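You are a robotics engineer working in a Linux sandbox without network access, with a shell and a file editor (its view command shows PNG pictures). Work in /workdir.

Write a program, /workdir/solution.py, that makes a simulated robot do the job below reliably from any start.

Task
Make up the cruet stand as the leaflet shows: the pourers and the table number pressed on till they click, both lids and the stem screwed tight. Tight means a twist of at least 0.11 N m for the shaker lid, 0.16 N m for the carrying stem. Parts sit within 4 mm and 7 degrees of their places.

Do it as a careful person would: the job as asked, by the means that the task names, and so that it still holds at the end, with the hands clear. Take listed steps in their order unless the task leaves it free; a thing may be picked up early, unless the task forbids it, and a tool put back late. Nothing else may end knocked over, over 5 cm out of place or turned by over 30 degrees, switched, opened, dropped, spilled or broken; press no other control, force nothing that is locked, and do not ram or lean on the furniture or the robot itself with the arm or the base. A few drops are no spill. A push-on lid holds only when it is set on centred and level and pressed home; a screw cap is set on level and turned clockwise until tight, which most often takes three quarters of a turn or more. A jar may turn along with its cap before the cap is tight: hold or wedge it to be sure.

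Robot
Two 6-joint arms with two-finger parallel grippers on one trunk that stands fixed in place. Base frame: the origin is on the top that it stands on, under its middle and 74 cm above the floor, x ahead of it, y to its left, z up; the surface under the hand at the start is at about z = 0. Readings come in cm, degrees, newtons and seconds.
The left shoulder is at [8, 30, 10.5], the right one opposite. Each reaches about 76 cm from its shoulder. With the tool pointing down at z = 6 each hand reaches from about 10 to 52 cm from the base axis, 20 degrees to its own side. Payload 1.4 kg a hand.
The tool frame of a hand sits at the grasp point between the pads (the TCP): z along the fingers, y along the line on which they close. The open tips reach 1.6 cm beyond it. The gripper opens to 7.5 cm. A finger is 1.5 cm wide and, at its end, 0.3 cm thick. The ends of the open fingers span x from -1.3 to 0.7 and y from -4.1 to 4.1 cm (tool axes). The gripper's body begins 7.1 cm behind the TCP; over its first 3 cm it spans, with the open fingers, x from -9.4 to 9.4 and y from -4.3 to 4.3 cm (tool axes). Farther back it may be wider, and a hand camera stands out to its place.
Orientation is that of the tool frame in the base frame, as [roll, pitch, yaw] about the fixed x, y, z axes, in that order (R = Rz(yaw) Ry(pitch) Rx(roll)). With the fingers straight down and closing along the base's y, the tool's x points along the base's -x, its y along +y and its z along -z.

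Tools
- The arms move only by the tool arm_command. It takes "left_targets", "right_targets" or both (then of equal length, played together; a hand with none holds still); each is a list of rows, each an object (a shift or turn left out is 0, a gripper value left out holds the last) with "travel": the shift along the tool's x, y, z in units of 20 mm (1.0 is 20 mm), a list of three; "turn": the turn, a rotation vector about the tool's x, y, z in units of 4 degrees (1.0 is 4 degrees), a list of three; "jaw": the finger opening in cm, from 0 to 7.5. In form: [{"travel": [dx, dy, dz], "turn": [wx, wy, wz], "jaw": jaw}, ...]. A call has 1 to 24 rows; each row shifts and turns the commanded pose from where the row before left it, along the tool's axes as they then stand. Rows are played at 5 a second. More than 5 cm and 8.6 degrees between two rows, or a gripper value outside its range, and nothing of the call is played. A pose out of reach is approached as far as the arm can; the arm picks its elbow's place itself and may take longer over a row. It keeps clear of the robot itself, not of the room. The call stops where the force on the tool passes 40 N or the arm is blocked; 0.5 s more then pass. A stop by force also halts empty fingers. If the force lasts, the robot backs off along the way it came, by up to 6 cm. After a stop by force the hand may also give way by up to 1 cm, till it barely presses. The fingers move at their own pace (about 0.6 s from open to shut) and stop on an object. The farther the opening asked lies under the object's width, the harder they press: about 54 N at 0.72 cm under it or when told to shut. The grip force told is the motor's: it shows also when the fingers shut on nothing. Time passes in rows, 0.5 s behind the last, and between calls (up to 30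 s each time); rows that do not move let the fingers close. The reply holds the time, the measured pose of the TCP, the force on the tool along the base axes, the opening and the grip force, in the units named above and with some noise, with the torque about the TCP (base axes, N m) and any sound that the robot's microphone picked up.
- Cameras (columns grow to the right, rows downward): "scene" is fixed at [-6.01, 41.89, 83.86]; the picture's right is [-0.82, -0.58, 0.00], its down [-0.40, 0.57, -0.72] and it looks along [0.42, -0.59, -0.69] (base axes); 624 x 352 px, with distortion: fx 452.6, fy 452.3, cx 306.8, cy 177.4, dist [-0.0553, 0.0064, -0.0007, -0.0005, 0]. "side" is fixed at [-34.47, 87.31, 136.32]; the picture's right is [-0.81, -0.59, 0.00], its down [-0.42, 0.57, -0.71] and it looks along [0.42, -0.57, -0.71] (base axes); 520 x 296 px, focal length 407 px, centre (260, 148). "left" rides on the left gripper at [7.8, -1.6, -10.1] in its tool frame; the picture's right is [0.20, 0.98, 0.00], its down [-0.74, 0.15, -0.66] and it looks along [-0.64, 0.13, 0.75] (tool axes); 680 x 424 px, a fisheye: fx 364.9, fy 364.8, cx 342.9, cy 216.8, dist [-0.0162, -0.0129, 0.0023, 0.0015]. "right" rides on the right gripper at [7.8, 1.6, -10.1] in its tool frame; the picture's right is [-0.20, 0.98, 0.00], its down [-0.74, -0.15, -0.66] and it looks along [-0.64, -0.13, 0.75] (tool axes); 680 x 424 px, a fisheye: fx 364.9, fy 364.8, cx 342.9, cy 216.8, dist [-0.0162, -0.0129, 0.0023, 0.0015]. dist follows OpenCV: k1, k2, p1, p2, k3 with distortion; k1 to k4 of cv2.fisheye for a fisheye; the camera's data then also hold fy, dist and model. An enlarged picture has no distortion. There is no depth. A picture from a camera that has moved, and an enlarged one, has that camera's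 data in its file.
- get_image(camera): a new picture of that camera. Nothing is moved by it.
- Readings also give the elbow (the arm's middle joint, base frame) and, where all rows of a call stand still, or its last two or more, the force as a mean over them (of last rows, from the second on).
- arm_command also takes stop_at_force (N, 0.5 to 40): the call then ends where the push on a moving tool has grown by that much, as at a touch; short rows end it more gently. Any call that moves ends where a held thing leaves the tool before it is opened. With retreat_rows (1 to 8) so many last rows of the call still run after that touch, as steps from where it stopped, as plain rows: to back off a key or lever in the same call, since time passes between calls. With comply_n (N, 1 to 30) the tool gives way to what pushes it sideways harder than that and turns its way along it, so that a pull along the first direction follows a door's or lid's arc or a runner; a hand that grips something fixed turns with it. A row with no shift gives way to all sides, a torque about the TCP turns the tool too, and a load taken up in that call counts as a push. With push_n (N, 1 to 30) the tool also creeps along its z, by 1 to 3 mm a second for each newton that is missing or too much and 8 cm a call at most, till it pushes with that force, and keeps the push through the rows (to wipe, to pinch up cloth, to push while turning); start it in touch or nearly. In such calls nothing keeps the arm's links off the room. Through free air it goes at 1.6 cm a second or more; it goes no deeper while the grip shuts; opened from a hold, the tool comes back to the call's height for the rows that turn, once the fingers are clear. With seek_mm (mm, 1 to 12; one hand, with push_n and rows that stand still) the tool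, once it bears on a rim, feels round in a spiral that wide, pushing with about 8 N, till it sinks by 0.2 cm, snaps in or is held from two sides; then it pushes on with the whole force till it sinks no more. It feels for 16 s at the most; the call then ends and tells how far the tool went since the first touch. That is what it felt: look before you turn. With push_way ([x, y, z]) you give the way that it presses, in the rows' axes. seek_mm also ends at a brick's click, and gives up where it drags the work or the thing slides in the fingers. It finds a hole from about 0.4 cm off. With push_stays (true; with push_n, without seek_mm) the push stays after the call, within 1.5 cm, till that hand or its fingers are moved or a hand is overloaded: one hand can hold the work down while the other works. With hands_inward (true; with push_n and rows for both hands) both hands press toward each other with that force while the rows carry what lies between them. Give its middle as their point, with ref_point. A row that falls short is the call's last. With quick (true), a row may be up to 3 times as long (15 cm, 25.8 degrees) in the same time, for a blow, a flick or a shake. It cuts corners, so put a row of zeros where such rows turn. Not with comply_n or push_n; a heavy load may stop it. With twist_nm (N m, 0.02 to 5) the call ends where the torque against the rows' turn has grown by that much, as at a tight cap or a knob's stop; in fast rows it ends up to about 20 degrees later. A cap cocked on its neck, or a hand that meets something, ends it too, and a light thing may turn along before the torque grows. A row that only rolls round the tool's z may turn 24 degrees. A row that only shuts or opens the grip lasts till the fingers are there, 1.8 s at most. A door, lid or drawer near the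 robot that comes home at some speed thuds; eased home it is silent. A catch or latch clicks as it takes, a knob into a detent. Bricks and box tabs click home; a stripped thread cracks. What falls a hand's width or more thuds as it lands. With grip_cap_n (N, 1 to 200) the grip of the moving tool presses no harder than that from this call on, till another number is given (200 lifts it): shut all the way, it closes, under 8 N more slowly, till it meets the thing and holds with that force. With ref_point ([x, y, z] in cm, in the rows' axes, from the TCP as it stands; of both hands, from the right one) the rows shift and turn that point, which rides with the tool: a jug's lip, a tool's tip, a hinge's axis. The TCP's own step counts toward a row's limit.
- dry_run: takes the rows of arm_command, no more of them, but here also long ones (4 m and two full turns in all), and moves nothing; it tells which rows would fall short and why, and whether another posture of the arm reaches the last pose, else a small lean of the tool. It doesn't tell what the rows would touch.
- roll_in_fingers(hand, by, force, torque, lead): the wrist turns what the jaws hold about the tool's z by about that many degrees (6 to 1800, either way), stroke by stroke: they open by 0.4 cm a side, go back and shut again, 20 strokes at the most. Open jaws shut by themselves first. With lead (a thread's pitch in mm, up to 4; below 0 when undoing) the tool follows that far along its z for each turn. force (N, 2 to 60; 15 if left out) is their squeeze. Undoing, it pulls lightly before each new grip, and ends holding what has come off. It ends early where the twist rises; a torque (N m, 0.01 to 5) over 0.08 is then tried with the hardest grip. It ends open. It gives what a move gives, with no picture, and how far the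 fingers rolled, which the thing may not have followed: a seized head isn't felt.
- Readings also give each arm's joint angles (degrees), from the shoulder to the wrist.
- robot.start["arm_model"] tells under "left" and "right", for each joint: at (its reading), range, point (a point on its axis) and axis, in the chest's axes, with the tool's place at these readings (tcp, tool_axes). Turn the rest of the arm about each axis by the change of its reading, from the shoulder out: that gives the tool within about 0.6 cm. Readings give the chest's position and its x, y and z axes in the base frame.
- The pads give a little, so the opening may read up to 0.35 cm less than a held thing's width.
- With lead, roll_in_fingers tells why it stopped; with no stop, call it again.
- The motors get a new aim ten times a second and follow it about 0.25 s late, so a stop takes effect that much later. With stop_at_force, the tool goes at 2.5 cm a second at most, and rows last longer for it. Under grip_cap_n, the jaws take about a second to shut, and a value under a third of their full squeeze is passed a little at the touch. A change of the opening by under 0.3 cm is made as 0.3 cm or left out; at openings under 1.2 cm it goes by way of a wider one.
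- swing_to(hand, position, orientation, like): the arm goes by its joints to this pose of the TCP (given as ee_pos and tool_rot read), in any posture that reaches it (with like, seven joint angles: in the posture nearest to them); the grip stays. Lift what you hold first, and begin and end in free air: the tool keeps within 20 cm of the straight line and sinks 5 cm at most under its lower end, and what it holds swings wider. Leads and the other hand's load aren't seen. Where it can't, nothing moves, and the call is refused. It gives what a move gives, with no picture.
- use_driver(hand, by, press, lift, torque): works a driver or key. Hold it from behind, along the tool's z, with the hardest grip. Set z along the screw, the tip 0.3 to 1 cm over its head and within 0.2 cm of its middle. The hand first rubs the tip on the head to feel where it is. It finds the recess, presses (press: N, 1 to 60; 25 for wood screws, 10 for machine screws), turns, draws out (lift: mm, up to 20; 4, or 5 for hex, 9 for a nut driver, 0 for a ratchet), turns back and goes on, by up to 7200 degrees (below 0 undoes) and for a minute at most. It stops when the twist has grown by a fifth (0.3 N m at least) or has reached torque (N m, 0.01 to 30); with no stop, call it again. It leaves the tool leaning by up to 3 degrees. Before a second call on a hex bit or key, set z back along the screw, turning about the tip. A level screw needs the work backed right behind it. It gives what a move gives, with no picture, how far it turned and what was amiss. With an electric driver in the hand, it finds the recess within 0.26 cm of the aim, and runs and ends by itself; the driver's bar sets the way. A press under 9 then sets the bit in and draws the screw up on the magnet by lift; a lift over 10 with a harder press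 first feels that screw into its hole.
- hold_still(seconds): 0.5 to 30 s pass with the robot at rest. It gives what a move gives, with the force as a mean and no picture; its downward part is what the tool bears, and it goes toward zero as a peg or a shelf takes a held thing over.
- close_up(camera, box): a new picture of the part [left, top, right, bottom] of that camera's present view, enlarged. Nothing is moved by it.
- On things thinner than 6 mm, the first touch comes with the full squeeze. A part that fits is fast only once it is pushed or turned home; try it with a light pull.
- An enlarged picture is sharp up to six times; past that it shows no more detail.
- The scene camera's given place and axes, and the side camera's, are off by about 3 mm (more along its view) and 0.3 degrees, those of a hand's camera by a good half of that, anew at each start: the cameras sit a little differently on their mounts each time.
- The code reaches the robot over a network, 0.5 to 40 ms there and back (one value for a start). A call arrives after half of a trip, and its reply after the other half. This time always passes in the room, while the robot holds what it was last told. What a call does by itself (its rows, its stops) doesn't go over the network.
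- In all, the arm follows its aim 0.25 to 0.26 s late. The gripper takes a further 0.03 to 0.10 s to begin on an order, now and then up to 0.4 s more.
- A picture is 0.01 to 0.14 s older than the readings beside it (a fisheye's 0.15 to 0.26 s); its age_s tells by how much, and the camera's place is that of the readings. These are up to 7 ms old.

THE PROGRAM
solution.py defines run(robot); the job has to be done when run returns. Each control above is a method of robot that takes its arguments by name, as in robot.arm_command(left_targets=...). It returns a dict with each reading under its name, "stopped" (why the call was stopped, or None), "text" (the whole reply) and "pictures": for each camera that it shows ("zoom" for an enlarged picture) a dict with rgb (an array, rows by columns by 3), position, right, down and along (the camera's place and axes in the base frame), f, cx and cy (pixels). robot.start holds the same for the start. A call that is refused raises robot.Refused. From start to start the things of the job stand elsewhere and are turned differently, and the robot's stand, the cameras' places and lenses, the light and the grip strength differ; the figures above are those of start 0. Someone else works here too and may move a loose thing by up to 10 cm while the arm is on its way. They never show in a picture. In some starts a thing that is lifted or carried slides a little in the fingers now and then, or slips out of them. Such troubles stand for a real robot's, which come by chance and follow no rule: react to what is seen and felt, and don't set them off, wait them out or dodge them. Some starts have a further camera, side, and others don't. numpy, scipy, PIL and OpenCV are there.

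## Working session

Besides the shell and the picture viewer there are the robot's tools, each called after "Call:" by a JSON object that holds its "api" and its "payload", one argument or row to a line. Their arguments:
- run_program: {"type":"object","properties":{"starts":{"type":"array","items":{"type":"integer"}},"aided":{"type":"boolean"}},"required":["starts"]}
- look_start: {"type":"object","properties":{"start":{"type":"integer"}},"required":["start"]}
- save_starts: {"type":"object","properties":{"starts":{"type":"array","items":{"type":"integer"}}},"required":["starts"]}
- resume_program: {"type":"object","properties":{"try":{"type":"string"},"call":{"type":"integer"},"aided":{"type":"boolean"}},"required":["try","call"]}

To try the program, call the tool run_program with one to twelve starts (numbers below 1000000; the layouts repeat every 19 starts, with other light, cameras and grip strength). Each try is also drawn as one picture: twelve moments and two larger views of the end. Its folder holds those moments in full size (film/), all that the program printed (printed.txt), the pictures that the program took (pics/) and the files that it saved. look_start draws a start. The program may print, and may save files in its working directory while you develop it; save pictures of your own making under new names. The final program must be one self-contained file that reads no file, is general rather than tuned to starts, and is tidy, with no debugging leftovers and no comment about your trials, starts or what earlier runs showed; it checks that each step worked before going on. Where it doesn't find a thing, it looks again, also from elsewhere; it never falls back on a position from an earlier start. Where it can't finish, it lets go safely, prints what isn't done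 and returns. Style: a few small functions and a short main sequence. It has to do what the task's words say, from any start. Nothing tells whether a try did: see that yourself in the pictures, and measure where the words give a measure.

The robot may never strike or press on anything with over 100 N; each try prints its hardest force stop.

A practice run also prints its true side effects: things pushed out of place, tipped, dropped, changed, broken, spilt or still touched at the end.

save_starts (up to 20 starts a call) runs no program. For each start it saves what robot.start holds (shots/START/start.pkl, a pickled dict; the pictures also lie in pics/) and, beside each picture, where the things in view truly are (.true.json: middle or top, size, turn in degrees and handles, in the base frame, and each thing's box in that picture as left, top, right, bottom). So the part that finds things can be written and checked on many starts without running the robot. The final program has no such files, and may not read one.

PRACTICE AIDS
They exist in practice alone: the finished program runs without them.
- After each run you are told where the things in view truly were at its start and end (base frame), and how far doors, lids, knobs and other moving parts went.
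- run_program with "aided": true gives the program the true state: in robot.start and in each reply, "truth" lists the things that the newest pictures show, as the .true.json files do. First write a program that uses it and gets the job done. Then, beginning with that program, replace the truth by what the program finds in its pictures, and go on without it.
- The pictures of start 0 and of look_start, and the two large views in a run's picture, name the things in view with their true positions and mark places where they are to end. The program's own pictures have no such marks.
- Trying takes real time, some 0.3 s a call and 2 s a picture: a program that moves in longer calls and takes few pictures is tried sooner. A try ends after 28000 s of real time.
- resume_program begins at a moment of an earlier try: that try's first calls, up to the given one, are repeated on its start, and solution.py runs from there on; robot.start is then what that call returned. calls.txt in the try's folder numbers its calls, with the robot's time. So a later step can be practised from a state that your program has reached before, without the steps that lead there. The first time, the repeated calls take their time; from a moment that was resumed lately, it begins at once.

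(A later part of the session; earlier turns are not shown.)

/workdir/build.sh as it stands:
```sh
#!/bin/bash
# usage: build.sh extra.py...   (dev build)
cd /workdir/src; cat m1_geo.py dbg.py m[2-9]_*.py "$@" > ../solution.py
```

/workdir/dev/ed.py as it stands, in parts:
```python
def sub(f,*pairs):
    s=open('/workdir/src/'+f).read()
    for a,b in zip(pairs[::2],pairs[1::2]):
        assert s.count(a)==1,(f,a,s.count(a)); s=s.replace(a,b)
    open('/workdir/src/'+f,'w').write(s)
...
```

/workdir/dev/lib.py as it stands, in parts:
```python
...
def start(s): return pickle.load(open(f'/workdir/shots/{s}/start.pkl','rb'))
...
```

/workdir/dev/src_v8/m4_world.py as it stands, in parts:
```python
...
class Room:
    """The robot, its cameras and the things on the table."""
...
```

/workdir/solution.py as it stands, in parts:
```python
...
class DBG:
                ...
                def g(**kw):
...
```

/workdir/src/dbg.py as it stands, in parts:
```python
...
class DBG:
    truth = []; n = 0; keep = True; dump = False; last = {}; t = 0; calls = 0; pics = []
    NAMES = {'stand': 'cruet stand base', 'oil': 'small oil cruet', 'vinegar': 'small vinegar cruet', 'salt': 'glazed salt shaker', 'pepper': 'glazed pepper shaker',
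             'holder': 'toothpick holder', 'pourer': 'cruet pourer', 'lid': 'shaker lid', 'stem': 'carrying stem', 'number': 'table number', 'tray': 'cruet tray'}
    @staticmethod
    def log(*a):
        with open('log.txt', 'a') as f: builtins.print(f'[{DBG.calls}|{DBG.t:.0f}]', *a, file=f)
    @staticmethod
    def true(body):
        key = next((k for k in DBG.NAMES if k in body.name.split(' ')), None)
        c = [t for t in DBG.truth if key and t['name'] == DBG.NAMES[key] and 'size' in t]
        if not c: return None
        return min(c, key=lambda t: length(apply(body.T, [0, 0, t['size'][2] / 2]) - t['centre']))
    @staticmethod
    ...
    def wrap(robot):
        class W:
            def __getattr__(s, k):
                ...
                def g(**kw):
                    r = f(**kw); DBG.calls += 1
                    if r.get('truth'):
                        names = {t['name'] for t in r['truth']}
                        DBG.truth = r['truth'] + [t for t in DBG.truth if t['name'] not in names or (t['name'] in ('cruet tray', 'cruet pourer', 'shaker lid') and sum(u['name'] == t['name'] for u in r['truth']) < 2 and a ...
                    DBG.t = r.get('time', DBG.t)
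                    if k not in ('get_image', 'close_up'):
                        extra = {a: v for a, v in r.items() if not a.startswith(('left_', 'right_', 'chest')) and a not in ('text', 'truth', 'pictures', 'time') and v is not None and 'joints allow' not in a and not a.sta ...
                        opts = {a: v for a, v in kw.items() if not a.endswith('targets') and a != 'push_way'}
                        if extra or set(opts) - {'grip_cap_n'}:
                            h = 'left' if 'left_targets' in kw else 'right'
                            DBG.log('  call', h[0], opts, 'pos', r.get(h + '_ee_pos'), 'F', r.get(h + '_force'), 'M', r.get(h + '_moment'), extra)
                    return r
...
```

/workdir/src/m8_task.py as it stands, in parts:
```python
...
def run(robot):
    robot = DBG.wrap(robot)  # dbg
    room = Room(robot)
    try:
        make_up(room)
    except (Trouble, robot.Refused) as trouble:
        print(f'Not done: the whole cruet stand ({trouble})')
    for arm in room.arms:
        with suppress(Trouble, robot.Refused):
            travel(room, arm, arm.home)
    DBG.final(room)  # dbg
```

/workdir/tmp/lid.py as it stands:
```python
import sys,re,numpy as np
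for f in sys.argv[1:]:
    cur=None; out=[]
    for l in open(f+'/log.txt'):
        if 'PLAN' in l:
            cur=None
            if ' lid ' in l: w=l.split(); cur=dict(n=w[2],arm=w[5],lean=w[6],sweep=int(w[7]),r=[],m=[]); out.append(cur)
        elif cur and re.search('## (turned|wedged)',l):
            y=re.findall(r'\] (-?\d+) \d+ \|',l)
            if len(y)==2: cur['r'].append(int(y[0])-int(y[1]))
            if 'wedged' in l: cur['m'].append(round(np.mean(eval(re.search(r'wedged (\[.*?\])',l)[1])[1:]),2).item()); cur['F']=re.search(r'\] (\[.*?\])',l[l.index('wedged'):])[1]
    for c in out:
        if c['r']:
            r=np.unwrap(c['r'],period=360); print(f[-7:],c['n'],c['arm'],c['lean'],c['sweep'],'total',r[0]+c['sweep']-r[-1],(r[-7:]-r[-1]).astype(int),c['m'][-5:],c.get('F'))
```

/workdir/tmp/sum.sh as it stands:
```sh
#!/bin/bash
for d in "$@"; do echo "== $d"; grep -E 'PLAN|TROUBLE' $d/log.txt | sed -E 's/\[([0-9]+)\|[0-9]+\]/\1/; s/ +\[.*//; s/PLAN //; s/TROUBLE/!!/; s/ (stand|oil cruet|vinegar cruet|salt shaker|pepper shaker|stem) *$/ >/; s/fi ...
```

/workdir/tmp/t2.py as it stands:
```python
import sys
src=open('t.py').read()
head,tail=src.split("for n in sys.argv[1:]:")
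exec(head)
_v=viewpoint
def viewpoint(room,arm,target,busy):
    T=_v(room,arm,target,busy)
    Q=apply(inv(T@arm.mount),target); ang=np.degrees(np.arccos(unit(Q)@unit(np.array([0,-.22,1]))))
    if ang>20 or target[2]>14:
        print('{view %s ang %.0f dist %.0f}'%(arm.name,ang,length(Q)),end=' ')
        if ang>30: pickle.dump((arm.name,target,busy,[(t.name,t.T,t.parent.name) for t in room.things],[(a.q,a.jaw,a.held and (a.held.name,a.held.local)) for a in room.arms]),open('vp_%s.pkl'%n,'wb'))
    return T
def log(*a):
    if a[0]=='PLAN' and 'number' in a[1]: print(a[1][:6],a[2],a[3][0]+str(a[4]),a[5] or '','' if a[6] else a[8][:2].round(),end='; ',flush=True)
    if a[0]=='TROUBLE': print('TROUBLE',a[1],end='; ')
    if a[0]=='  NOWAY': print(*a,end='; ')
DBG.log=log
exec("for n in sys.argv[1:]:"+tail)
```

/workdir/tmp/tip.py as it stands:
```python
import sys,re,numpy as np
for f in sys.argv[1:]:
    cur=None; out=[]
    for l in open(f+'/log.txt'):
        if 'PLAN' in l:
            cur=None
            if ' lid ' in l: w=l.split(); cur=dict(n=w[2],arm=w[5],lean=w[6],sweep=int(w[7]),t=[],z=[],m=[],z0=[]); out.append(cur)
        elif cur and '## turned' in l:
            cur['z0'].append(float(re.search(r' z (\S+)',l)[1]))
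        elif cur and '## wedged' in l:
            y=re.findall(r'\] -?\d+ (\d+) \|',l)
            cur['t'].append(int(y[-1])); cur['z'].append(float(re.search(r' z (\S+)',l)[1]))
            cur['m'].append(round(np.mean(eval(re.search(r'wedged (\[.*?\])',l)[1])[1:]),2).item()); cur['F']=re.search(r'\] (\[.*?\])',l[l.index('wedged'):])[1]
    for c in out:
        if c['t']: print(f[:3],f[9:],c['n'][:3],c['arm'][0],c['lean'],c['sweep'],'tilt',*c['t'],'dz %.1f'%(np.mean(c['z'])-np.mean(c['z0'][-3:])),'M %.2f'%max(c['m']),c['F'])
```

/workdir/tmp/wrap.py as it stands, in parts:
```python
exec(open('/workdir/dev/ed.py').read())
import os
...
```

```bash
cd /workdir; python3 - <<'EOF'
exec(open('/workdir/dev/ed.py').read())
sub('m8_task.py', """    room = Room(robot)
""", """    room = Room(robot)
    DBG.room = room  # dbg
""")
sub('dbg.py', """                    r = f(**kw); DBG.calls += 1
""", """                    r = DBG.inject(f, k, kw) or f(**kw); DBG.calls += 1
""", """    @staticmethod
    def wrap(robot):""", """    drops = []; room = None
    @staticmethod
    def inject(f, k, kw):
        for arm in DBG.room.arms if DBG.room and k == 'arm_command' else ():
            key = arm.name + '_targets'
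            if arm.held and arm.held.name in DBG.drops and len(kw.get(key, ())) >= 6 and len(kw) == 1 and DBG.rng.random() < .6:
                DBG.drops.remove(arm.held.name)
                f(**{key: kw[key][:DBG.rng.integers(2, len(kw[key]))]})
                f(**{key: [dict(jaw=min(arm.jaw + .8, 7.5)), {}]})
                r = dict(f(**{key: [dict(jaw=0.)]})); r['stopped'] = 'the held thing has left the tool'
                DBG.log('DROPPED', arm.held.name, r[arm.name + '_ee_pos'], r[arm.name + '_grip_width'], r.get('heard'))
                return r
    @staticmethod
    def wrap(robot):""")
EOF
./build.sh; cd tmp; sed -i "s/if ang>20 or target\[2\]>14:/if ang>35:/; s/ and 'number' in a\[1\]/ and ('lid' in a[1])/" t2.py
export OMP_NUM_THREADS=1 OPENBLAS_NUM_THREADS=1; (timeout 560 python3 t2.py 0 1 2 3 4 5 6 7 8 9 > t2a.txt 2>&1 &) ; timeout 560 python3 t2.py 10 11 12 13 14 15 16 17 18 > t2b.txt 2>&1; sleep 45; cat t2a.txt t2b.txt | grep -v '^$' | cut -c1-260
```

```text
== 0 0 first  12.5 r35 75 ; second 13.4 r35 75 ; 64s rows 3020
== 1 0 first  12.5 r35 75 ; second 13.4 r35 75 ; 46s rows 2996
== 2 0 first  12.5 r35 75 ; second 13.4 r35 75 ; 27s rows 2833
== 3 0 first  11.9 l45 120 ; second 12.5 r35 75 ; 48s rows 2903
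== 4 0 first  12.5 r35 75 ; second 13.4 r35 75 ; 30s rows 2944
== 5 0 first  12.5 r35 75 ; second 13.4 r35 75 ; 41s rows 2896
== 6 0 first  12.5 r35 75 ; second 13.4 r35 75 ; 27s rows 2904
== 7 0 first  12.0 l45 120 ; second 12.4 r35 75 ; 54s rows 2983
== 8 0 first  12.5 r35 75 ; second 13.4 r35 75 ; 30s rows 2913
== 9 0 first  12.5 r35 75 ; second 13.4 r35 75 ; 44s rows 3129
== 10 0 [route right 3 9s] first  12.6 r35 75 ; second 13.4 r35 75 ; 61s rows 2890
== 11 0 first  12.5 r35 75 ; second 13.4 r35 75 ; 47s rows 3106
== 12 0 first  12.5 r35 75 ; second 13.4 r35 75 ; 42s rows 3225
== 13 0 first  12.5 r35 75 ; second 13.4 r35 75 ; 32s rows 2900
== 14 0 first  12.6 l45 105 ; second 12.9 r35 75 ; 57s rows 2897
== 15 0 first  12.5 r35 75 ; second 13.4 r35 75 ; 33s rows 2814
== 16 0 first  11.9 l40 105 ; second 12.6 r35 75 ; 49s rows 2977
== 17 0 first  11.8 l40 105 ; second 12.4 r35 75 ; 51s rows 2927
== 18 0 first  12.5 r35 75 ; second 13.4 r35 75 ; 31s rows 2978
```

```bash
cd /workdir; cat > src/x3.py <<'EOF'


_run = run
def run(robot):
    seed = int(abs(sum(robot.start['left_ee_pos']) + sum(robot.start['right_force'])) * 1000)
    DBG.rng = np.random.default_rng(seed)
    groups = [['stem', 'second lid'], ['oil cruet', 'table number'], ['first pourer', 'toothpick holder'], ['salt shaker', 'second pourer'], ['pepper shaker', 'first lid'], ['vinegar cruet', 'table number']]
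    DBG.drops = [g[i] for i, g in enumerate([groups[DBG.rng.integers(6)], groups[DBG.rng.integers(6)]])]
    DBG.log('DROPS', DBG.drops)
    _run(robot)
EOF
./build.sh x3.py; python3 -m py_compile solution.py
```

```text
(no output)
```

Call:
{"api": "run_program", "payload": {
  "starts": [145,146,147,148,149,150],
  "aided": true
}}

```text
start 145: the program ran to its end; ended at 1584 s after 987 calls; force stops 0; side effects: none; picture: runs/026_start145/film.png
truly, at the start (base frame, cm): cruet stand base middle [38.0, -22.5, 1.3], turned -90.0 degrees; small oil cruet middle [45.4, 9.8, 5.7], turned -88.0 degrees; small vinegar cruet middle [47.6, -1.0, 5.7], turned -60.0 degrees; glazed salt shaker middle [38.1, -41.2, 3.4], turned -151.0 degrees; glazed pepper shaker middle [36.3, -53.1, 3.4], turned -85.0 degrees; toothpick holder middle [26.6, 3.6, 3.7], turned -88.0 degrees; cruet pourer middle [35.4, 9.4, 3.3], turned -88.0 degrees; cruet pourer middle [50.6, -11.0, 1.3], turned -120.0 degrees; shaker lid middle [26.6, -46.0, 1.4], turned -85.0 degrees; shaker lid middle [27.3, -53.9, 1.4], turned -85.0 degrees; carrying stem middle [46.2, -57.3, 7.6], turned -85.0 degrees; table number middle [47.4, -40.8, 1.3], turned 46.0 degrees; cruet tray middle [36.7, -52.1, 1.1], turned -85.0 degrees; cruet tray middle [36.5, 4.4, 0.9], turned -88.0 degrees; hub spacer middle [39.0, 28.0, -23.9], turned -90.0 degrees; hub seal middle [30.0, 28.0, -24.2], turned -90.0 degrees
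truly, at the end (base frame, cm): cruet stand base middle [38.0, -22.5, 1.3], turned -90.0 degrees; small oil cruet middle [40.9, -16.3, 6.2], turned -100.0 degrees; small vinegar cruet middle [41.1, -28.8, 6.2], turned -34.0 degrees; glazed salt shaker middle [34.4, -16.3, 3.9], turned 135.0 degrees; glazed pepper shaker middle [34.2, -28.6, 3.9], turned -82.0 degrees; toothpick holder middle [34.1, -22.5, 4.2], turned -138.0 degrees; cruet pourer middle [40.9, -16.3, 13.0], turned -127.0 degrees; cruet pourer middle [41.1, -28.8, 13.0], turned 178.0 degrees; shaker lid middle [34.4, -16.3, 6.9], turned 79.0 degrees; shaker lid middle [34.2, -28.6, 6.9], turned 96.0 degrees; carrying stem middle [41.0, -22.5, 8.6], turned -20.0 degrees; table number middle [47.7, -35.2, 1.1], turned 69.0 degrees; cruet tray middle [36.7, -52.1, 1.1], turned -85.0 degrees; leaflet middle [64.5, -22.5, 13.3], turned -90.0 degrees; cruet tray middle [36.7, 4.4, 0.9], turned -88.0 degrees
truly, parts that move: salad spinner basket turns from 0 (shut) to 360 (open) degrees: -0 at the start, -0 to -0 on the way, -0 at the end
Not done: the table number (no way to take the table number)

start 146: the program ran to its end; ended at 1806 s after 1077 calls; force stops 0; side effects: none; picture: runs/026_start146/film.png
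truly, at the start (base frame, cm): cruet stand base middle [38.0, -22.5, 1.3], turned -90.0 degrees; small oil cruet middle [47.0, 10.0, 5.7], turned -90.0 degrees; small vinegar cruet middle [47.0, -1.0, 5.7], turned -90.0 degrees; glazed salt shaker middle [46.8, -44.2, 3.4], turned -139.0 degrees; glazed pepper shaker middle [35.8, -54.1, 3.4], turned -92.0 degrees; toothpick holder middle [28.0, 4.5, 3.7], turned -90.0 degrees; cruet pourer middle [37.0, 10.0, 3.3], turned -90.0 degrees; cruet pourer middle [37.0, -1.0, 3.3], turned -90.0 degrees; shaker lid middle [27.0, -45.8, 1.4], turned -92.0 degrees; shaker lid middle [26.8, -53.8, 1.4], turned -92.0 degrees; carrying stem middle [45.2, -59.3, 7.6], turned -92.0 degrees; table number middle [49.9, -22.0, 0.9], turned -131.0 degrees; cruet tray middle [36.3, -53.1, 1.1], turned -92.0 degrees; cruet tray middle [38.0, 5.0, 0.9], turned -90.0 degrees; spray arm tray middle [30.0, 20.5, -24.4], turned -90.0 degrees
truly, at the end (base frame, cm): cruet stand base middle [38.1, -22.5, 1.3], turned -90.0 degrees; small oil cruet middle [41.1, -16.4, 6.2], turned -84.0 degrees; small vinegar cruet middle [41.2, -28.7, 6.2], turned -71.0 degrees; glazed salt shaker middle [34.3, -16.2, 3.9], turned 172.0 degrees; glazed pepper shaker middle [34.3, -28.6, 3.9], turned -107.0 degrees; toothpick holder middle [34.0, -22.6, 4.2], turned -126.0 degrees; cruet pourer middle [41.2, -28.7, 13.0], turned -141.0 degrees; cruet pourer middle [41.1, -16.4, 13.0], turned -153.0 degrees; shaker lid middle [34.3, -28.6, 6.9], turned 52.0 degrees; shaker lid middle [34.3, -16.2, 6.9], turned 107.0 degrees; carrying stem middle [41.1, -22.5, 8.6], turned -37.0 degrees; table number middle [41.1, -22.5, 17.1], turned 90.0 degrees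; cruet tray middle [36.3, -53.1, 1.1], turned -92.0 degrees; cruet tray middle [38.1, 4.3, 0.9], turned -90.0 degrees; leaflet middle [65.0, -22.5, 13.3], turned -89.0 degrees

start 147: the program ran to its end; ended at 1642 s after 1049 calls; force stops 0; side effects: none; picture: runs/026_start147/film.png
truly, at the start (base frame, cm): cruet stand base middle [33.0, -7.5, 1.3], turned -90.0 degrees; small oil cruet middle [40.0, 26.7, 5.7], turned -91.0 degrees; small vinegar cruet middle [44.7, -15.3, 5.3], turned -7.0 degrees; glazed salt shaker middle [34.5, -25.9, 3.4], turned -35.0 degrees; glazed pepper shaker middle [32.5, -36.0, 3.4], turned -90.0 degrees; toothpick holder middle [20.9, 21.6, 3.7], turned -91.0 degrees; cruet pourer middle [30.0, 26.9, 3.3], turned -91.0 degrees; cruet pourer middle [44.7, 3.6, 1.3], turned 139.0 degrees; shaker lid middle [23.5, -28.0, 1.4], turned -90.0 degrees; shaker lid middle [23.5, -36.0, 1.4], turned -90.0 degrees; carrying stem middle [42.0, -41.0, 7.6], turned -90.0 degrees; table number middle [45.7, -25.4, 1.3], turned -106.0 degrees; cruet tray middle [30.9, 21.9, 0.9], turned -91.0 degrees; cruet tray middle [33.0, -35.0, 1.1], turned -90.0 degrees; leaflet middle [59.9, -6.0, 13.3], turned -90.0 degrees
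truly, at the end (base frame, cm): cruet stand base middle [33.0, -7.5, 1.3], turned -90.0 degrees; small oil cruet middle [36.1, -1.4, 6.2], turned -125.0 degrees; small vinegar cruet middle [36.1, -13.8, 6.2], turned -16.0 degrees; glazed salt shaker middle [30.5, -1.2, 4.1], turned 62.0 degrees; glazed pepper shaker middle [29.2, -13.6, 3.9], turned -125.0 degrees; toothpick holder middle [29.0, -7.5, 4.2], turned -160.0 degrees; cruet pourer middle [36.1, -1.4, 13.0], turned -101.0 degrees; cruet pourer middle [36.1, -13.8, 13.0], turned -45.0 degrees; shaker lid middle [23.5, -27.8, 1.4], turned -90.0 degrees; shaker lid middle [29.2, -13.6, 6.9], turned 70.0 degrees; carrying stem middle [36.0, -7.5, 8.6], turned -29.0 degrees; table number middle [36.0, -7.5, 17.1], turned 91.0 degrees; cruet tray middle [33.0, -34.9, 1.1], turned -90.0 degrees; cruet tray middle [30.9, 21.9, 0.9], turned -91.0 degrees
Not done: the salt shaker (no way to take the salt shaker)
Not done: the first lid (the salt shaker is not on the stand)

start 148: the program ran to its end; ended at 1594 s after 1008 calls; force stops 0; side effects: none; picture: runs/026_start148/film.png
truly, at the start (base frame, cm): cruet stand base middle [38.0, -22.5, 1.3], turned -90.0 degrees; small oil cruet middle [45.8, 9.6, 5.7], turned -86.0 degrees; small vinegar cruet middle [48.2, -3.3, 5.7], turned 35.0 degrees; glazed salt shaker middle [51.3, -33.4, 3.0], turned 169.0 degrees; glazed pepper shaker middle [36.4, -55.8, 3.4], turned -87.0 degrees; toothpick holder middle [27.2, 2.9, 3.7], turned -86.0 degrees; cruet pourer middle [35.8, 9.0, 3.3], turned -86.0 degrees; cruet pourer middle [36.5, -2.0, 3.3], turned -86.0 degrees; shaker lid middle [27.0, -48.3, 1.4], turned -87.0 degrees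; shaker lid middle [27.4, -56.3, 1.4], turned -87.0 degrees; carrying stem middle [46.2, -60.3, 7.6], turned -87.0 degrees; table number middle [41.6, -43.1, 1.5], turned 116.0 degrees; leaflet middle [65.2, -23.6, 13.3], turned -89.0 degrees; cruet tray middle [37.2, 4.1, 0.9], turned -86.0 degrees; cruet tray middle [36.9, -54.8, 1.1], turned -87.0 degrees
truly, at the end (base frame, cm): cruet stand base middle [38.0, -22.5, 1.3], turned -89.0 degrees; small oil cruet middle [41.0, -16.4, 6.2], turned -87.0 degrees; small vinegar cruet middle [41.2, -28.5, 6.2], turned 69.0 degrees; glazed salt shaker middle [34.2, -16.4, 3.9], turned 154.0 degrees; glazed pepper shaker middle [34.3, -28.6, 3.9], turned -100.0 degrees; toothpick holder middle [34.0, -22.6, 4.2], turned -127.0 degrees; cruet pourer middle [41.0, -16.4, 13.0], turned -102.0 degrees; cruet pourer middle [41.2, -28.5, 13.0], turned -126.0 degrees; shaker lid middle [34.3, -28.6, 6.9], turned 60.0 degrees; shaker lid middle [34.2, -16.4, 6.9], turned 100.0 degrees; carrying stem middle [41.0, -22.5, 8.6], turned -13.0 degrees; table number middle [41.0, -22.5, 17.1], turned 91.0 degrees; cruet tray middle [36.9, -54.7, 1.1], turned -87.0 degrees; cruet tray middle [37.1, 4.0, 0.9], turned -86.0 degrees; leaflet middle [65.2, -23.6, 13.3], turned -89.0 degrees

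start 149: the program ran to its end; ended at 1978 s after 1083 calls; force stops 0; side effects: none; picture: runs/026_start149/film.png
truly, at the start (base frame, cm): cruet stand base middle [38.0, -2.5, 1.3], turned -90.0 degrees; small oil cruet middle [46.4, 30.2, 5.7], turned -92.0 degrees; small vinegar cruet middle [47.3, 18.2, 5.7], turned -73.0 degrees; glazed salt shaker middle [37.1, -18.2, 3.4], turned 168.0 degrees; glazed pepper shaker middle [34.8, -30.6, 3.4], turned -84.0 degrees; toothpick holder middle [27.2, 25.4, 3.7], turned -92.0 degrees; cruet pourer middle [36.4, 30.6, 3.3], turned -92.0 degrees; cruet pourer middle [50.4, 4.5, 1.3], turned -5.0 degrees; shaker lid middle [25.0, -23.6, 1.4], turned -84.0 degrees; shaker lid middle [25.9, -31.5, 1.4], turned -84.0 degrees; carrying stem middle [44.8, -34.5, 7.6], turned -84.0 degrees; table number middle [49.6, -8.1, 0.9], turned -18.0 degrees; cruet tray middle [37.2, 25.5, 0.9], turned -92.0 degrees; cruet tray middle [35.2, -29.5, 1.1], turned -84.0 degrees; leaflet middle [64.5, -2.5, 13.3], turned -90.0 degrees; spray arm tray middle [30.0, 40.5, -24.4], turned -90.0 degrees
truly, at the end (base frame, cm): cruet stand base middle [38.0, -2.5, 1.3], turned -90.0 degrees; small oil cruet middle [41.0, 3.6, 6.2], turned -130.0 degrees; small vinegar cruet middle [41.1, -8.8, 6.2], turned -52.0 degrees; glazed salt shaker middle [34.3, 3.6, 3.9], turned -57.0 degrees; glazed pepper shaker middle [34.1, -8.6, 3.9], turned -122.0 degrees; toothpick holder middle [34.0, -2.6, 4.2], turned -140.0 degrees; cruet pourer middle [29.8, 26.4, 1.6], turned 13.0 degrees; cruet pourer middle [41.1, -8.8, 13.0], turned 63.0 degrees; shaker lid middle [34.3, 3.6, 6.9], turned -139.0 degrees;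 shaker lid middle [34.1, -8.6, 6.9], turned 73.0 degrees; carrying stem middle [41.0, -2.5, 8.6], turned -27.0 degrees; table number middle [41.0, -2.5, 17.1], turned 90.0 degrees; cruet tray middle [35.2, -29.5, 1.1], turned -84.0 degrees; cruet tray middle [36.9, 24.7, 0.9], turned -92.0 degrees; salad spinner lid middle [34.5, -80.5, 25.5], turned to -0.0 degrees (shut 0.0, open 105.0); salad spinner basket middle [35.0, -80.5, 16.9], turned to -0.0 degrees (shut 0.0, open 360.0)
truly, parts that move: salad spinner lid turns from 0 (shut) to 105 (open) degrees: -0 at the start, -0 to -0 on the way, -0 at the end; salad spinner basket turns from 0 (shut) to 360 (open) degrees: -0 at the start, -0 to -0 on the way, -0 at the end
Not done: the first pourer (no way to take the first pourer)

start 150: the program ran to its end; ended at 1491 s after 942 calls; force stops 0; side effects: none; picture: runs/026_start150/film.png
truly, at the start (base frame, cm): cruet stand base middle [38.0, -2.5, 1.3], turned -90.0 degrees; small oil cruet middle [44.7, 31.0, 5.7], turned -90.0 degrees; small vinegar cruet middle [50.7, 5.7, 5.3], turned -170.0 degrees; glazed salt shaker middle [41.7, -23.6, 3.4], turned -57.0 degrees; glazed pepper shaker middle [37.5, -31.0, 3.4], turned -90.0 degrees; toothpick holder middle [25.7, 25.5, 3.7], turned -90.0 degrees; cruet pourer middle [34.7, 31.0, 3.3], turned -90.0 degrees; cruet pourer middle [47.5, 16.2, 1.7], turned -95.0 degrees; shaker lid middle [28.5, -23.0, 1.4], turned -90.0 degrees; shaker lid middle [28.5, -31.0, 1.4], turned -90.0 degrees; carrying stem middle [47.0, -36.0, 7.6], turned -90.0 degrees; table number middle [48.0, -19.2, 1.3], turned -72.0 degrees; cruet tray middle [38.0, -30.0, 1.1], turned -90.0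 degrees; cruet tray middle [35.7, 26.0, 0.9], turned -90.0 degrees; leaflet middle [64.6, -2.5, 13.3], turned -90.0 degrees; spray arm tray middle [30.0, 40.5, -24.4], turned -90.0 degrees
truly, at the end (base frame, cm): cruet stand base middle [38.1, -2.6, 1.3], turned -89.0 degrees; small oil cruet middle [41.0, 3.6, 6.2], turned -124.0 degrees; small vinegar cruet middle [41.3, -8.8, 6.2], turned -179.0 degrees; glazed salt shaker middle [34.3, 3.6, 3.9], turned -98.0 degrees; glazed pepper shaker middle [34.3, -8.8, 3.9], turned -166.0 degrees; toothpick holder middle [34.2, -2.7, 4.2], turned -143.0 degrees; cruet pourer middle [41.0, 3.6, 13.0], turned -112.0 degrees; cruet pourer middle [41.3, -8.8, 13.0], turned 166.0 degrees; shaker lid middle [34.3, 3.6, 6.9], turned 178.0 degrees; shaker lid middle [34.3, -8.8, 6.9], turned 31.0 degrees; carrying stem middle [41.1, -2.5, 8.6], turned -34.0 degrees; table number middle [41.1, -2.5, 17.1], turned 90.0 degrees; cruet tray middle [37.9, -30.6, 1.1], turned -91.0 degrees; cruet tray middle [35.7, 26.0, 0.9], turned -90.0 degrees; salad spinner lid middle [34.5, -80.5, 25.5], turned to -0.0 degrees (shut 0.0, open 105.0); salad spinner basket middle [35.0, -80.5, 16.9], turned to -0.0 degrees (shut 0.0, open 360.0)
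truly, parts that move: salad spinner lid turns from 0 (shut) to 105 (open) degrees: -0 at the start, -0 to -0 on the way, -0 at the end; salad spinner basket turns from 0 (shut) to 360 (open) degrees: -0 at the start, -0 to -0 on the way, -0 at the end
```

```bash
cd /workdir/runs; ../tmp/sum.sh 026_*; grep -H -E "DROP" 026_*/log.txt | sed 's/.log.txt//' | cut -c1-140; python3 ../tmp/tip.py 026_*; python3 ../tmp/lid.py 026_* | awk '{print $1,$2,$6,$7}' | tr '\n' ';'; echo; grep -h "wedge step" 026_*/log.txt | awk '{print $5}' | sort -n | awk '{a[NR]=$1} END{print "tipped: min",a[1],"median",a[int(NR/2)],"p90",a[int(NR*.9)],"max",a[NR]}'
```

```text
== 026_start145
; 40 2pourer 13.8 r115 0; 70 number 32.2 r110 0; 84 !! number missing; 93 stem 4.0 r35 135 >; 227 oil 2.2 l45>; 266 vinegar 4.4 r45>; 332 1pourer 2.4 r20>; 385 2pourer 7.3 r60>; 427 salt 2.6 r45>; 467 pepper 3.2 r40>; 507 1lid 15.2 r-10 60 >; 647 2lid 20.4 r-10 30 >; 862 holder 5.8 r45>; 920 !! no way to take number++++++++
== 026_start146
; 24 number 21.4 r-80 0; 35 !! number missing; 45 number 23.3 r-90 0; 68 stem 4.6 r45 120 >; 204 oil 3.2 l50>; 249 vinegar 3.8 r50>; 305 1pourer 2.7 r25>; 319 !! 1pourer missing; 366 !! no way to take 1pourer+; 416 1pourer 185.3 r-40>; 431 !! 1pourer missing; 473 1pourer 9.2 r70>; 516 2pourer 3.0 r30>; 567 salt 2.5 r40>; 610 pepper 2.8 r40>; 649 1lid 16.0 r-10 60 >; 784 2lid 16.8 r35 75 >; 951 holder 4.4 r45>; 1011 number 11.6 r80>; 1048 number 3.3 r35>
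== 026_start147
; 38 2pourer 15.6 l110 0; 69 number 32.2 r-60 0; 93 stem 4.3 r35 120 >; 243 oil 2.3 l40>; 291 vinegar 3.3 r35>; 340 1pourer 3.8 l25>; 395 2pourer 7.8 r-45>; 443 !! 2pourer nogo+++; 565 salt 2.7 r40>; 580 !! salt missing; 583 salt 2.6 r45>; 635 !! salt missing; 659 salt 4.3 l45>; 669 !! salt missing; 691 salt 5.9 r45>; 708 !! salt missing; 730 salt 8.6 l45>; 735 !! salt has moved; 735 !! no way to take >+++; 735 pepper 2.4 r-20>; 777 2lid 14.9 r-5 60 >; 908 holder 3.7 r45>; 973 number 10.7 r75>; 1005 !! number nogo
== 026_start148
; 38 stem 4.4 r40 135 >; 166 oil 3.5 l50>; 215 vinegar 4.1 r45>; 262 1pourer 2.8 r25>; 301 2pourer 2.2 r20>; 350 salt 3.7 r40>; 368 !! salt missing; 380 salt 2.5 r40>; 427 pepper 3.1 r40>; 468 1lid 15.8 r-5 60 >; 599 2lid 22.2 r-10 30 >; 840 holder 5.0 r45>; 895 number 140.8 r135 0; 908 !! number missing; 918 number 169.4 r105 0; 950 number 11.9 r75>
== 026_start149
; 49 2pourer 11.0 l-60 0; 63 !! 2pourer missing; 91 number 18.6 r-85 0; 115 stem 4.6 r45 120 >; 151 !! stem nogo; 287 oil 2.0 l40>; 333 vinegar 5.4 r50>; 377 1pourer 2.9 l30>; 389 !! 1pourer missing; 437 !! no way to take 1pourer+++++++; 629 2pourer 8.2 r-45>; 665 salt 2.6 l40>; 717 pepper 2.5 r-20>; 763 1lid 12.0 r20 135 >; 847 2lid 14.4 r-5 60 >; 975 holder 5.4 r45>; 1030 number 9.4 l75>
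== 026_start150
; 45 number 17.6 r-90 0; 59 !! number missing; 68 number 38.9 r-95 0; 89 stem 4.5 r45 120 >; 232 oil 1.9 l40>; 282 vinegar 4.1 r45>; 328 1pourer 2.8 l25>; 381 2pourer 8.7 l65>; 428 salt 2.9 r40>; 480 pepper 2.3 r-20>; 520 1lid 24.8 r-5 45 >; 684 2lid 14.2 r-5 60 >; 827 holder 5.3 r45>; 885 number 10.4 l75>
026_start145:[0|0] DROPS ['vinegar cruet', 'table number']
026_start145:[83|201] DROPPED table number [45.54, -35.41, 7.08] 0.0 None
026_start145:[281|544] DROPPED vinegar cruet [47.57, -0.31, 7.95] 4.52 None
026_start146:[0|0] DROPS ['first pourer', 'table number']
026_start146:[34|100] DROPPED table number [49.95, -22.44, 4.1] 0.0 None
026_start146:[318|563] DROPPED first pourer [37.64, -2.91, 4.66] 0.59 None
026_start147:[0|0] DROPS ['salt shaker', 'table number']
026_start147:[79|178] DROPPED table number [45.49, -25.34, 2.29] 4.26 None
026_start147:[579|875] DROPPED salt shaker [29.3, -23.84, 16.46] 0.0 None
026_start148:[0|0] DROPS ['salt shaker', 'table number']
026_start148:[367|661] DROPPED salt shaker [38.73, -31.29, 25.21] 0.0 None
026_start148:[907|1450] DROPPED table number [41.16, -43.4, 4.87] 0.0 None
026_start149:[0|0] DROPS ['first pourer', 'second pourer']
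026_start149:[62|166] DROPPED second pourer [30.39, -5.64, 9.13] 0.0 None
026_start149:[388|682] DROPPED first pourer [36.44, 30.78, 6.56] 0.46 None
026_start150:[0|0] DROPS ['vinegar cruet', 'table number']
026_start150:[58|144] DROPPED table number [47.28, -18.04, 5.87] 0.0 None
026_start150:[298|543] DROPPED vinegar cruet [49.75, 5.96, 6.29] 4.42 None
026 145 fir r -10 60 tilt 0 0 1 dz -0.5 M 0.14 [-4.9, 5.2, 25.4]
026 145 sec r -10 30 tilt 1 0 0 0 0 dz -0.8 M 0.18 [-2.8, -4.8, 23.3]
026 146 fir r -10 60 tilt 1 0 0 dz -0.7 M 0.19 [-6.3, 6.0, 26.5]
026 146 sec r 35 75 tilt 0 1 2 1 1 1 1 0 dz -0.6 M 0.14 [-4.0, -5.3, 27.3]
026 147 sec r -5 60 tilt 1 1 0 dz -0.5 M 0.17 [-2.8, -5.0, 25.0]
026 148 fir r -5 60 tilt 0 1 0 dz -0.9 M 0.18 [-6.2, 4.1, 24.2]
026 148 sec r -10 30 tilt 2 1 1 0 0 0 dz -0.9 M 0.18 [-1.4, -5.9, 24.7]
026 149 fir r 20 135 tilt 0 1 1 dz -1.3 M 0.17 [-4.5, 2.6, 25.2]
026 149 sec r -5 60 tilt 3 2 0 dz -0.8 M 0.16 [-6.5, -8.0, 23.8]
026 150 fir r -5 45 tilt 0 0 0 dz -0.8 M 0.13 [-0.4, 4.3, 26.6]
026 150 sec r -5 60 tilt 0 1 0 0 dz -0.8 M 0.21 [-7.2, -8.8, 24.7]
tart145 first total 545;tart145 second total 542;tart146 first total 543;tart146 second total 542;tart147 second total 542;tart148 first total 542;tart148 second total 542;tart149 first total 542;tart149 second total 542;tart150 first total 543;tart150 second total 542;
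tipped: min -0.20 median 0.05 p90 0.34 max 0.65
```

```bash
cd /workdir; ls; ls dev; ls runs | tail -30; md5sum solution.py dev/final_v8.py; diff -r src dev/src_v8 | head -150
```

```text
__pycache__
build.sh
dev
final.py
mont.py
pics
runs
shots
solution.py
src
start0
tmp
e1.py
e2.py
e3.py
e4.py
ed.py
err.pkl
exp_common.py
final_v8.py
fit.py
geo.py
geofit.py
kin0.py
lib.py
mesh.py
mock.py
shapefit.py
shapes0.py
src_v1
src_v2
src_v3
src_v4
src_v5
src_v6
src_v7
src_v8
t.py
t2.py
tr.py
022_start115
022_start118
022_start119
022_start124
022_start125
022_start126
022_start129
022_start131
022_start95
023_start133
023_start134
023_start135
023_start136
023_start137
023_start138
023_start139
023_start140
023_start141
023_start142
023_start143
023_start144
024_start133
024_start134
025_start134
026_start145
026_start146
026_start147
026_start148
026_start149
026_start150
54ff2bf1fabd18b81775aaf3124e56b3  solution.py
63283f5eefee5a97c9a44b7d74bed2e5  dev/final_v8.py
diff -r src/dbg.py dev/src_v8/dbg.py
53,58d52
<     def noway(room, arm, goal):
<         ends = np.array([arm.q, inverse(arm.base, goal)]); g = gaps(arm, ends, arm.jaw, room.things, room.other(arm).bulk())
<         names = ['table', 'foot'] + [t.name for t in room.things if t is not arm.held] + ['other', 'self']
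<         DBG.log('  NOWAY', arm.name, *ends.round(), [[(n, round(x, 1)) for n, x in zip(names, r.tolist()) if x < 2.5] for r in g])
<         with open('noway.pkl', 'ab') as f: pickle.dump((DBG.calls, arm.name, goal, [(t.name, t.T, t.parent.name) for t in room.things], [(a.q, a.jaw, a.shy, a.held and a.held.name) for a in room.arms]), f)
<     @staticmethod
65,76d58
<     drops = []; room = None
<     @staticmethod
<     def inject(f, k, kw):
<         for arm in DBG.room.arms if DBG.room and k == 'arm_command' else ():
<             key = arm.name + '_targets'
<             if arm.held and arm.held.name in DBG.drops and len(kw.get(key, ())) >= 6 and len(kw) == 1 and DBG.rng.random() < .6:
<                 DBG.drops.remove(arm.held.name)
<                 f(**{key: kw[key][:DBG.rng.integers(2, len(kw[key]))]})
<                 f(**{key: [dict(jaw=min(arm.jaw + .8, 7.5)), {}]})
<                 r = dict(f(**{key: [dict(jaw=0.)]})); r['stopped'] = 'the held thing has left the tool'
<                 DBG.log('DROPPED', arm.held.name, r[arm.name + '_ee_pos'], r[arm.name + '_grip_width'], r.get('heard'))
<                 return r
84c66
<                     r = DBG.inject(f, k, kw) or f(**kw); DBG.calls += 1
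---
>                     r = f(**kw); DBG.calls += 1
diff -r src/m5_plan.py dev/src_v8/m5_plan.py
107d106
<         DBG.noway(room, arm, goal)  # dbg
142,144d140
< GAZE = unit(np.array([0, -.22, 1]))  # The way in which a hand's camera looks past its fingers.
< 
< 
148,151c144,147
<     choices = itertools.product(range(-150, 151, 15), (5, 20, 35, 50), (26, 34, 42), (0, -.5, .5))
<     yaw, lean, far, sideways = np.array(list(choices)).T
<     tools, in_view = leaning(yaw, lean), far[:, None] * unit(GAZE + sideways[:, None] * X)
<     tools[:, :3, 3] = target - apply(tools @ arm.mount, in_view[:, None])[:, 0]
---
>     yaw, lean, far = np.array(list(itertools.product(range(-150, 151, 15), (5, 20, 35), (26, 34, 42)))).T
>     tools = leaning(yaw, lean)
>     eyes = tools @ arm.mount
>     tools[:, :3, 3] = target - far[:, None] * (eyes[:, :3, :3] @ unit(np.array([0, -.22, 1]))) - eyes[:, :3, 3]
161c157
<     aside = length(np.einsum('ijk,ij->ik', eyes[:, :3, :3], sight) - GAZE)
---
>     aside = length(np.einsum('ijk,ij->ik', eyes[:, :3, :3], sight) - unit(np.array([0, -.22, 1])))
163c159
<     cost += 4 * np.exp(-gaps(arm, q, 7.5, room.things).min(1) / 2.5) + 2 * (sight[:, 2] > -.3)
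---
>     cost += 4 * np.exp(-gaps(arm, q, 7.5, room.things).min(1) / 2.5)
diff -r src/m7_hands.py dev/src_v8/m7_hands.py
151d150
<     DBG.log('  helper', helper.name, helper.q, apply(inv(helper.camera.T), mouth[:3, 3]), helper.shy)  # dbg
222,223c221
<     """Turn a lid while its shaker is jammed against the floor and the side of its ring. Gives the mean twist.
<     The push to the side eases off when the hand goes along with it, for then the shaker is tipping."""
---
>     """Turn a lid while its shaker is jammed against the floor and the side of its ring. Gives the mean twist."""
225,226c223
<     start, centre = arm.T, middle(part.shape, part.T)
<     inwards = unit((seat.on.parent.T[:3, 3] - centre) * [1, 1, 0])
---
>     inwards = unit((seat.on.parent.T[:3, 3] - part.T[:3, 3]) * [1, 1, 0])
228,230c225
<         tipped = (apply(arm.T @ inv(start), centre) - centre) @ inwards
<         way = np.interp(tipped, [.2, .7], [.27, 0]) * inwards - Z
<         arm.line(turned(arm.T, part.T, angle), pivot=part.T, press=seat.press, way=way)
---
>         arm.line(turned(arm.T, part.T, angle), pivot=part.T, press=seat.press, way=inwards / 3.2 - Z)
232d226
<         DBG.show('  wedge step %.2f' % tipped, arm, part, seat.on)  # dbg
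diff -r src/m8_task.py dev/src_v8/m8_task.py
18c18
<         yield things[lid], Seat(things[below], shift(z=4.95), 1.1, press=27, twist=.11, thread=540)
---
>         yield things[lid], Seat(things[below], shift(z=4.95), 1.1, press=25, twist=.11, thread=540)
121d120
<     DBG.room = room  # dbg
Only in src: x2.py
Only in src: x3.py
```

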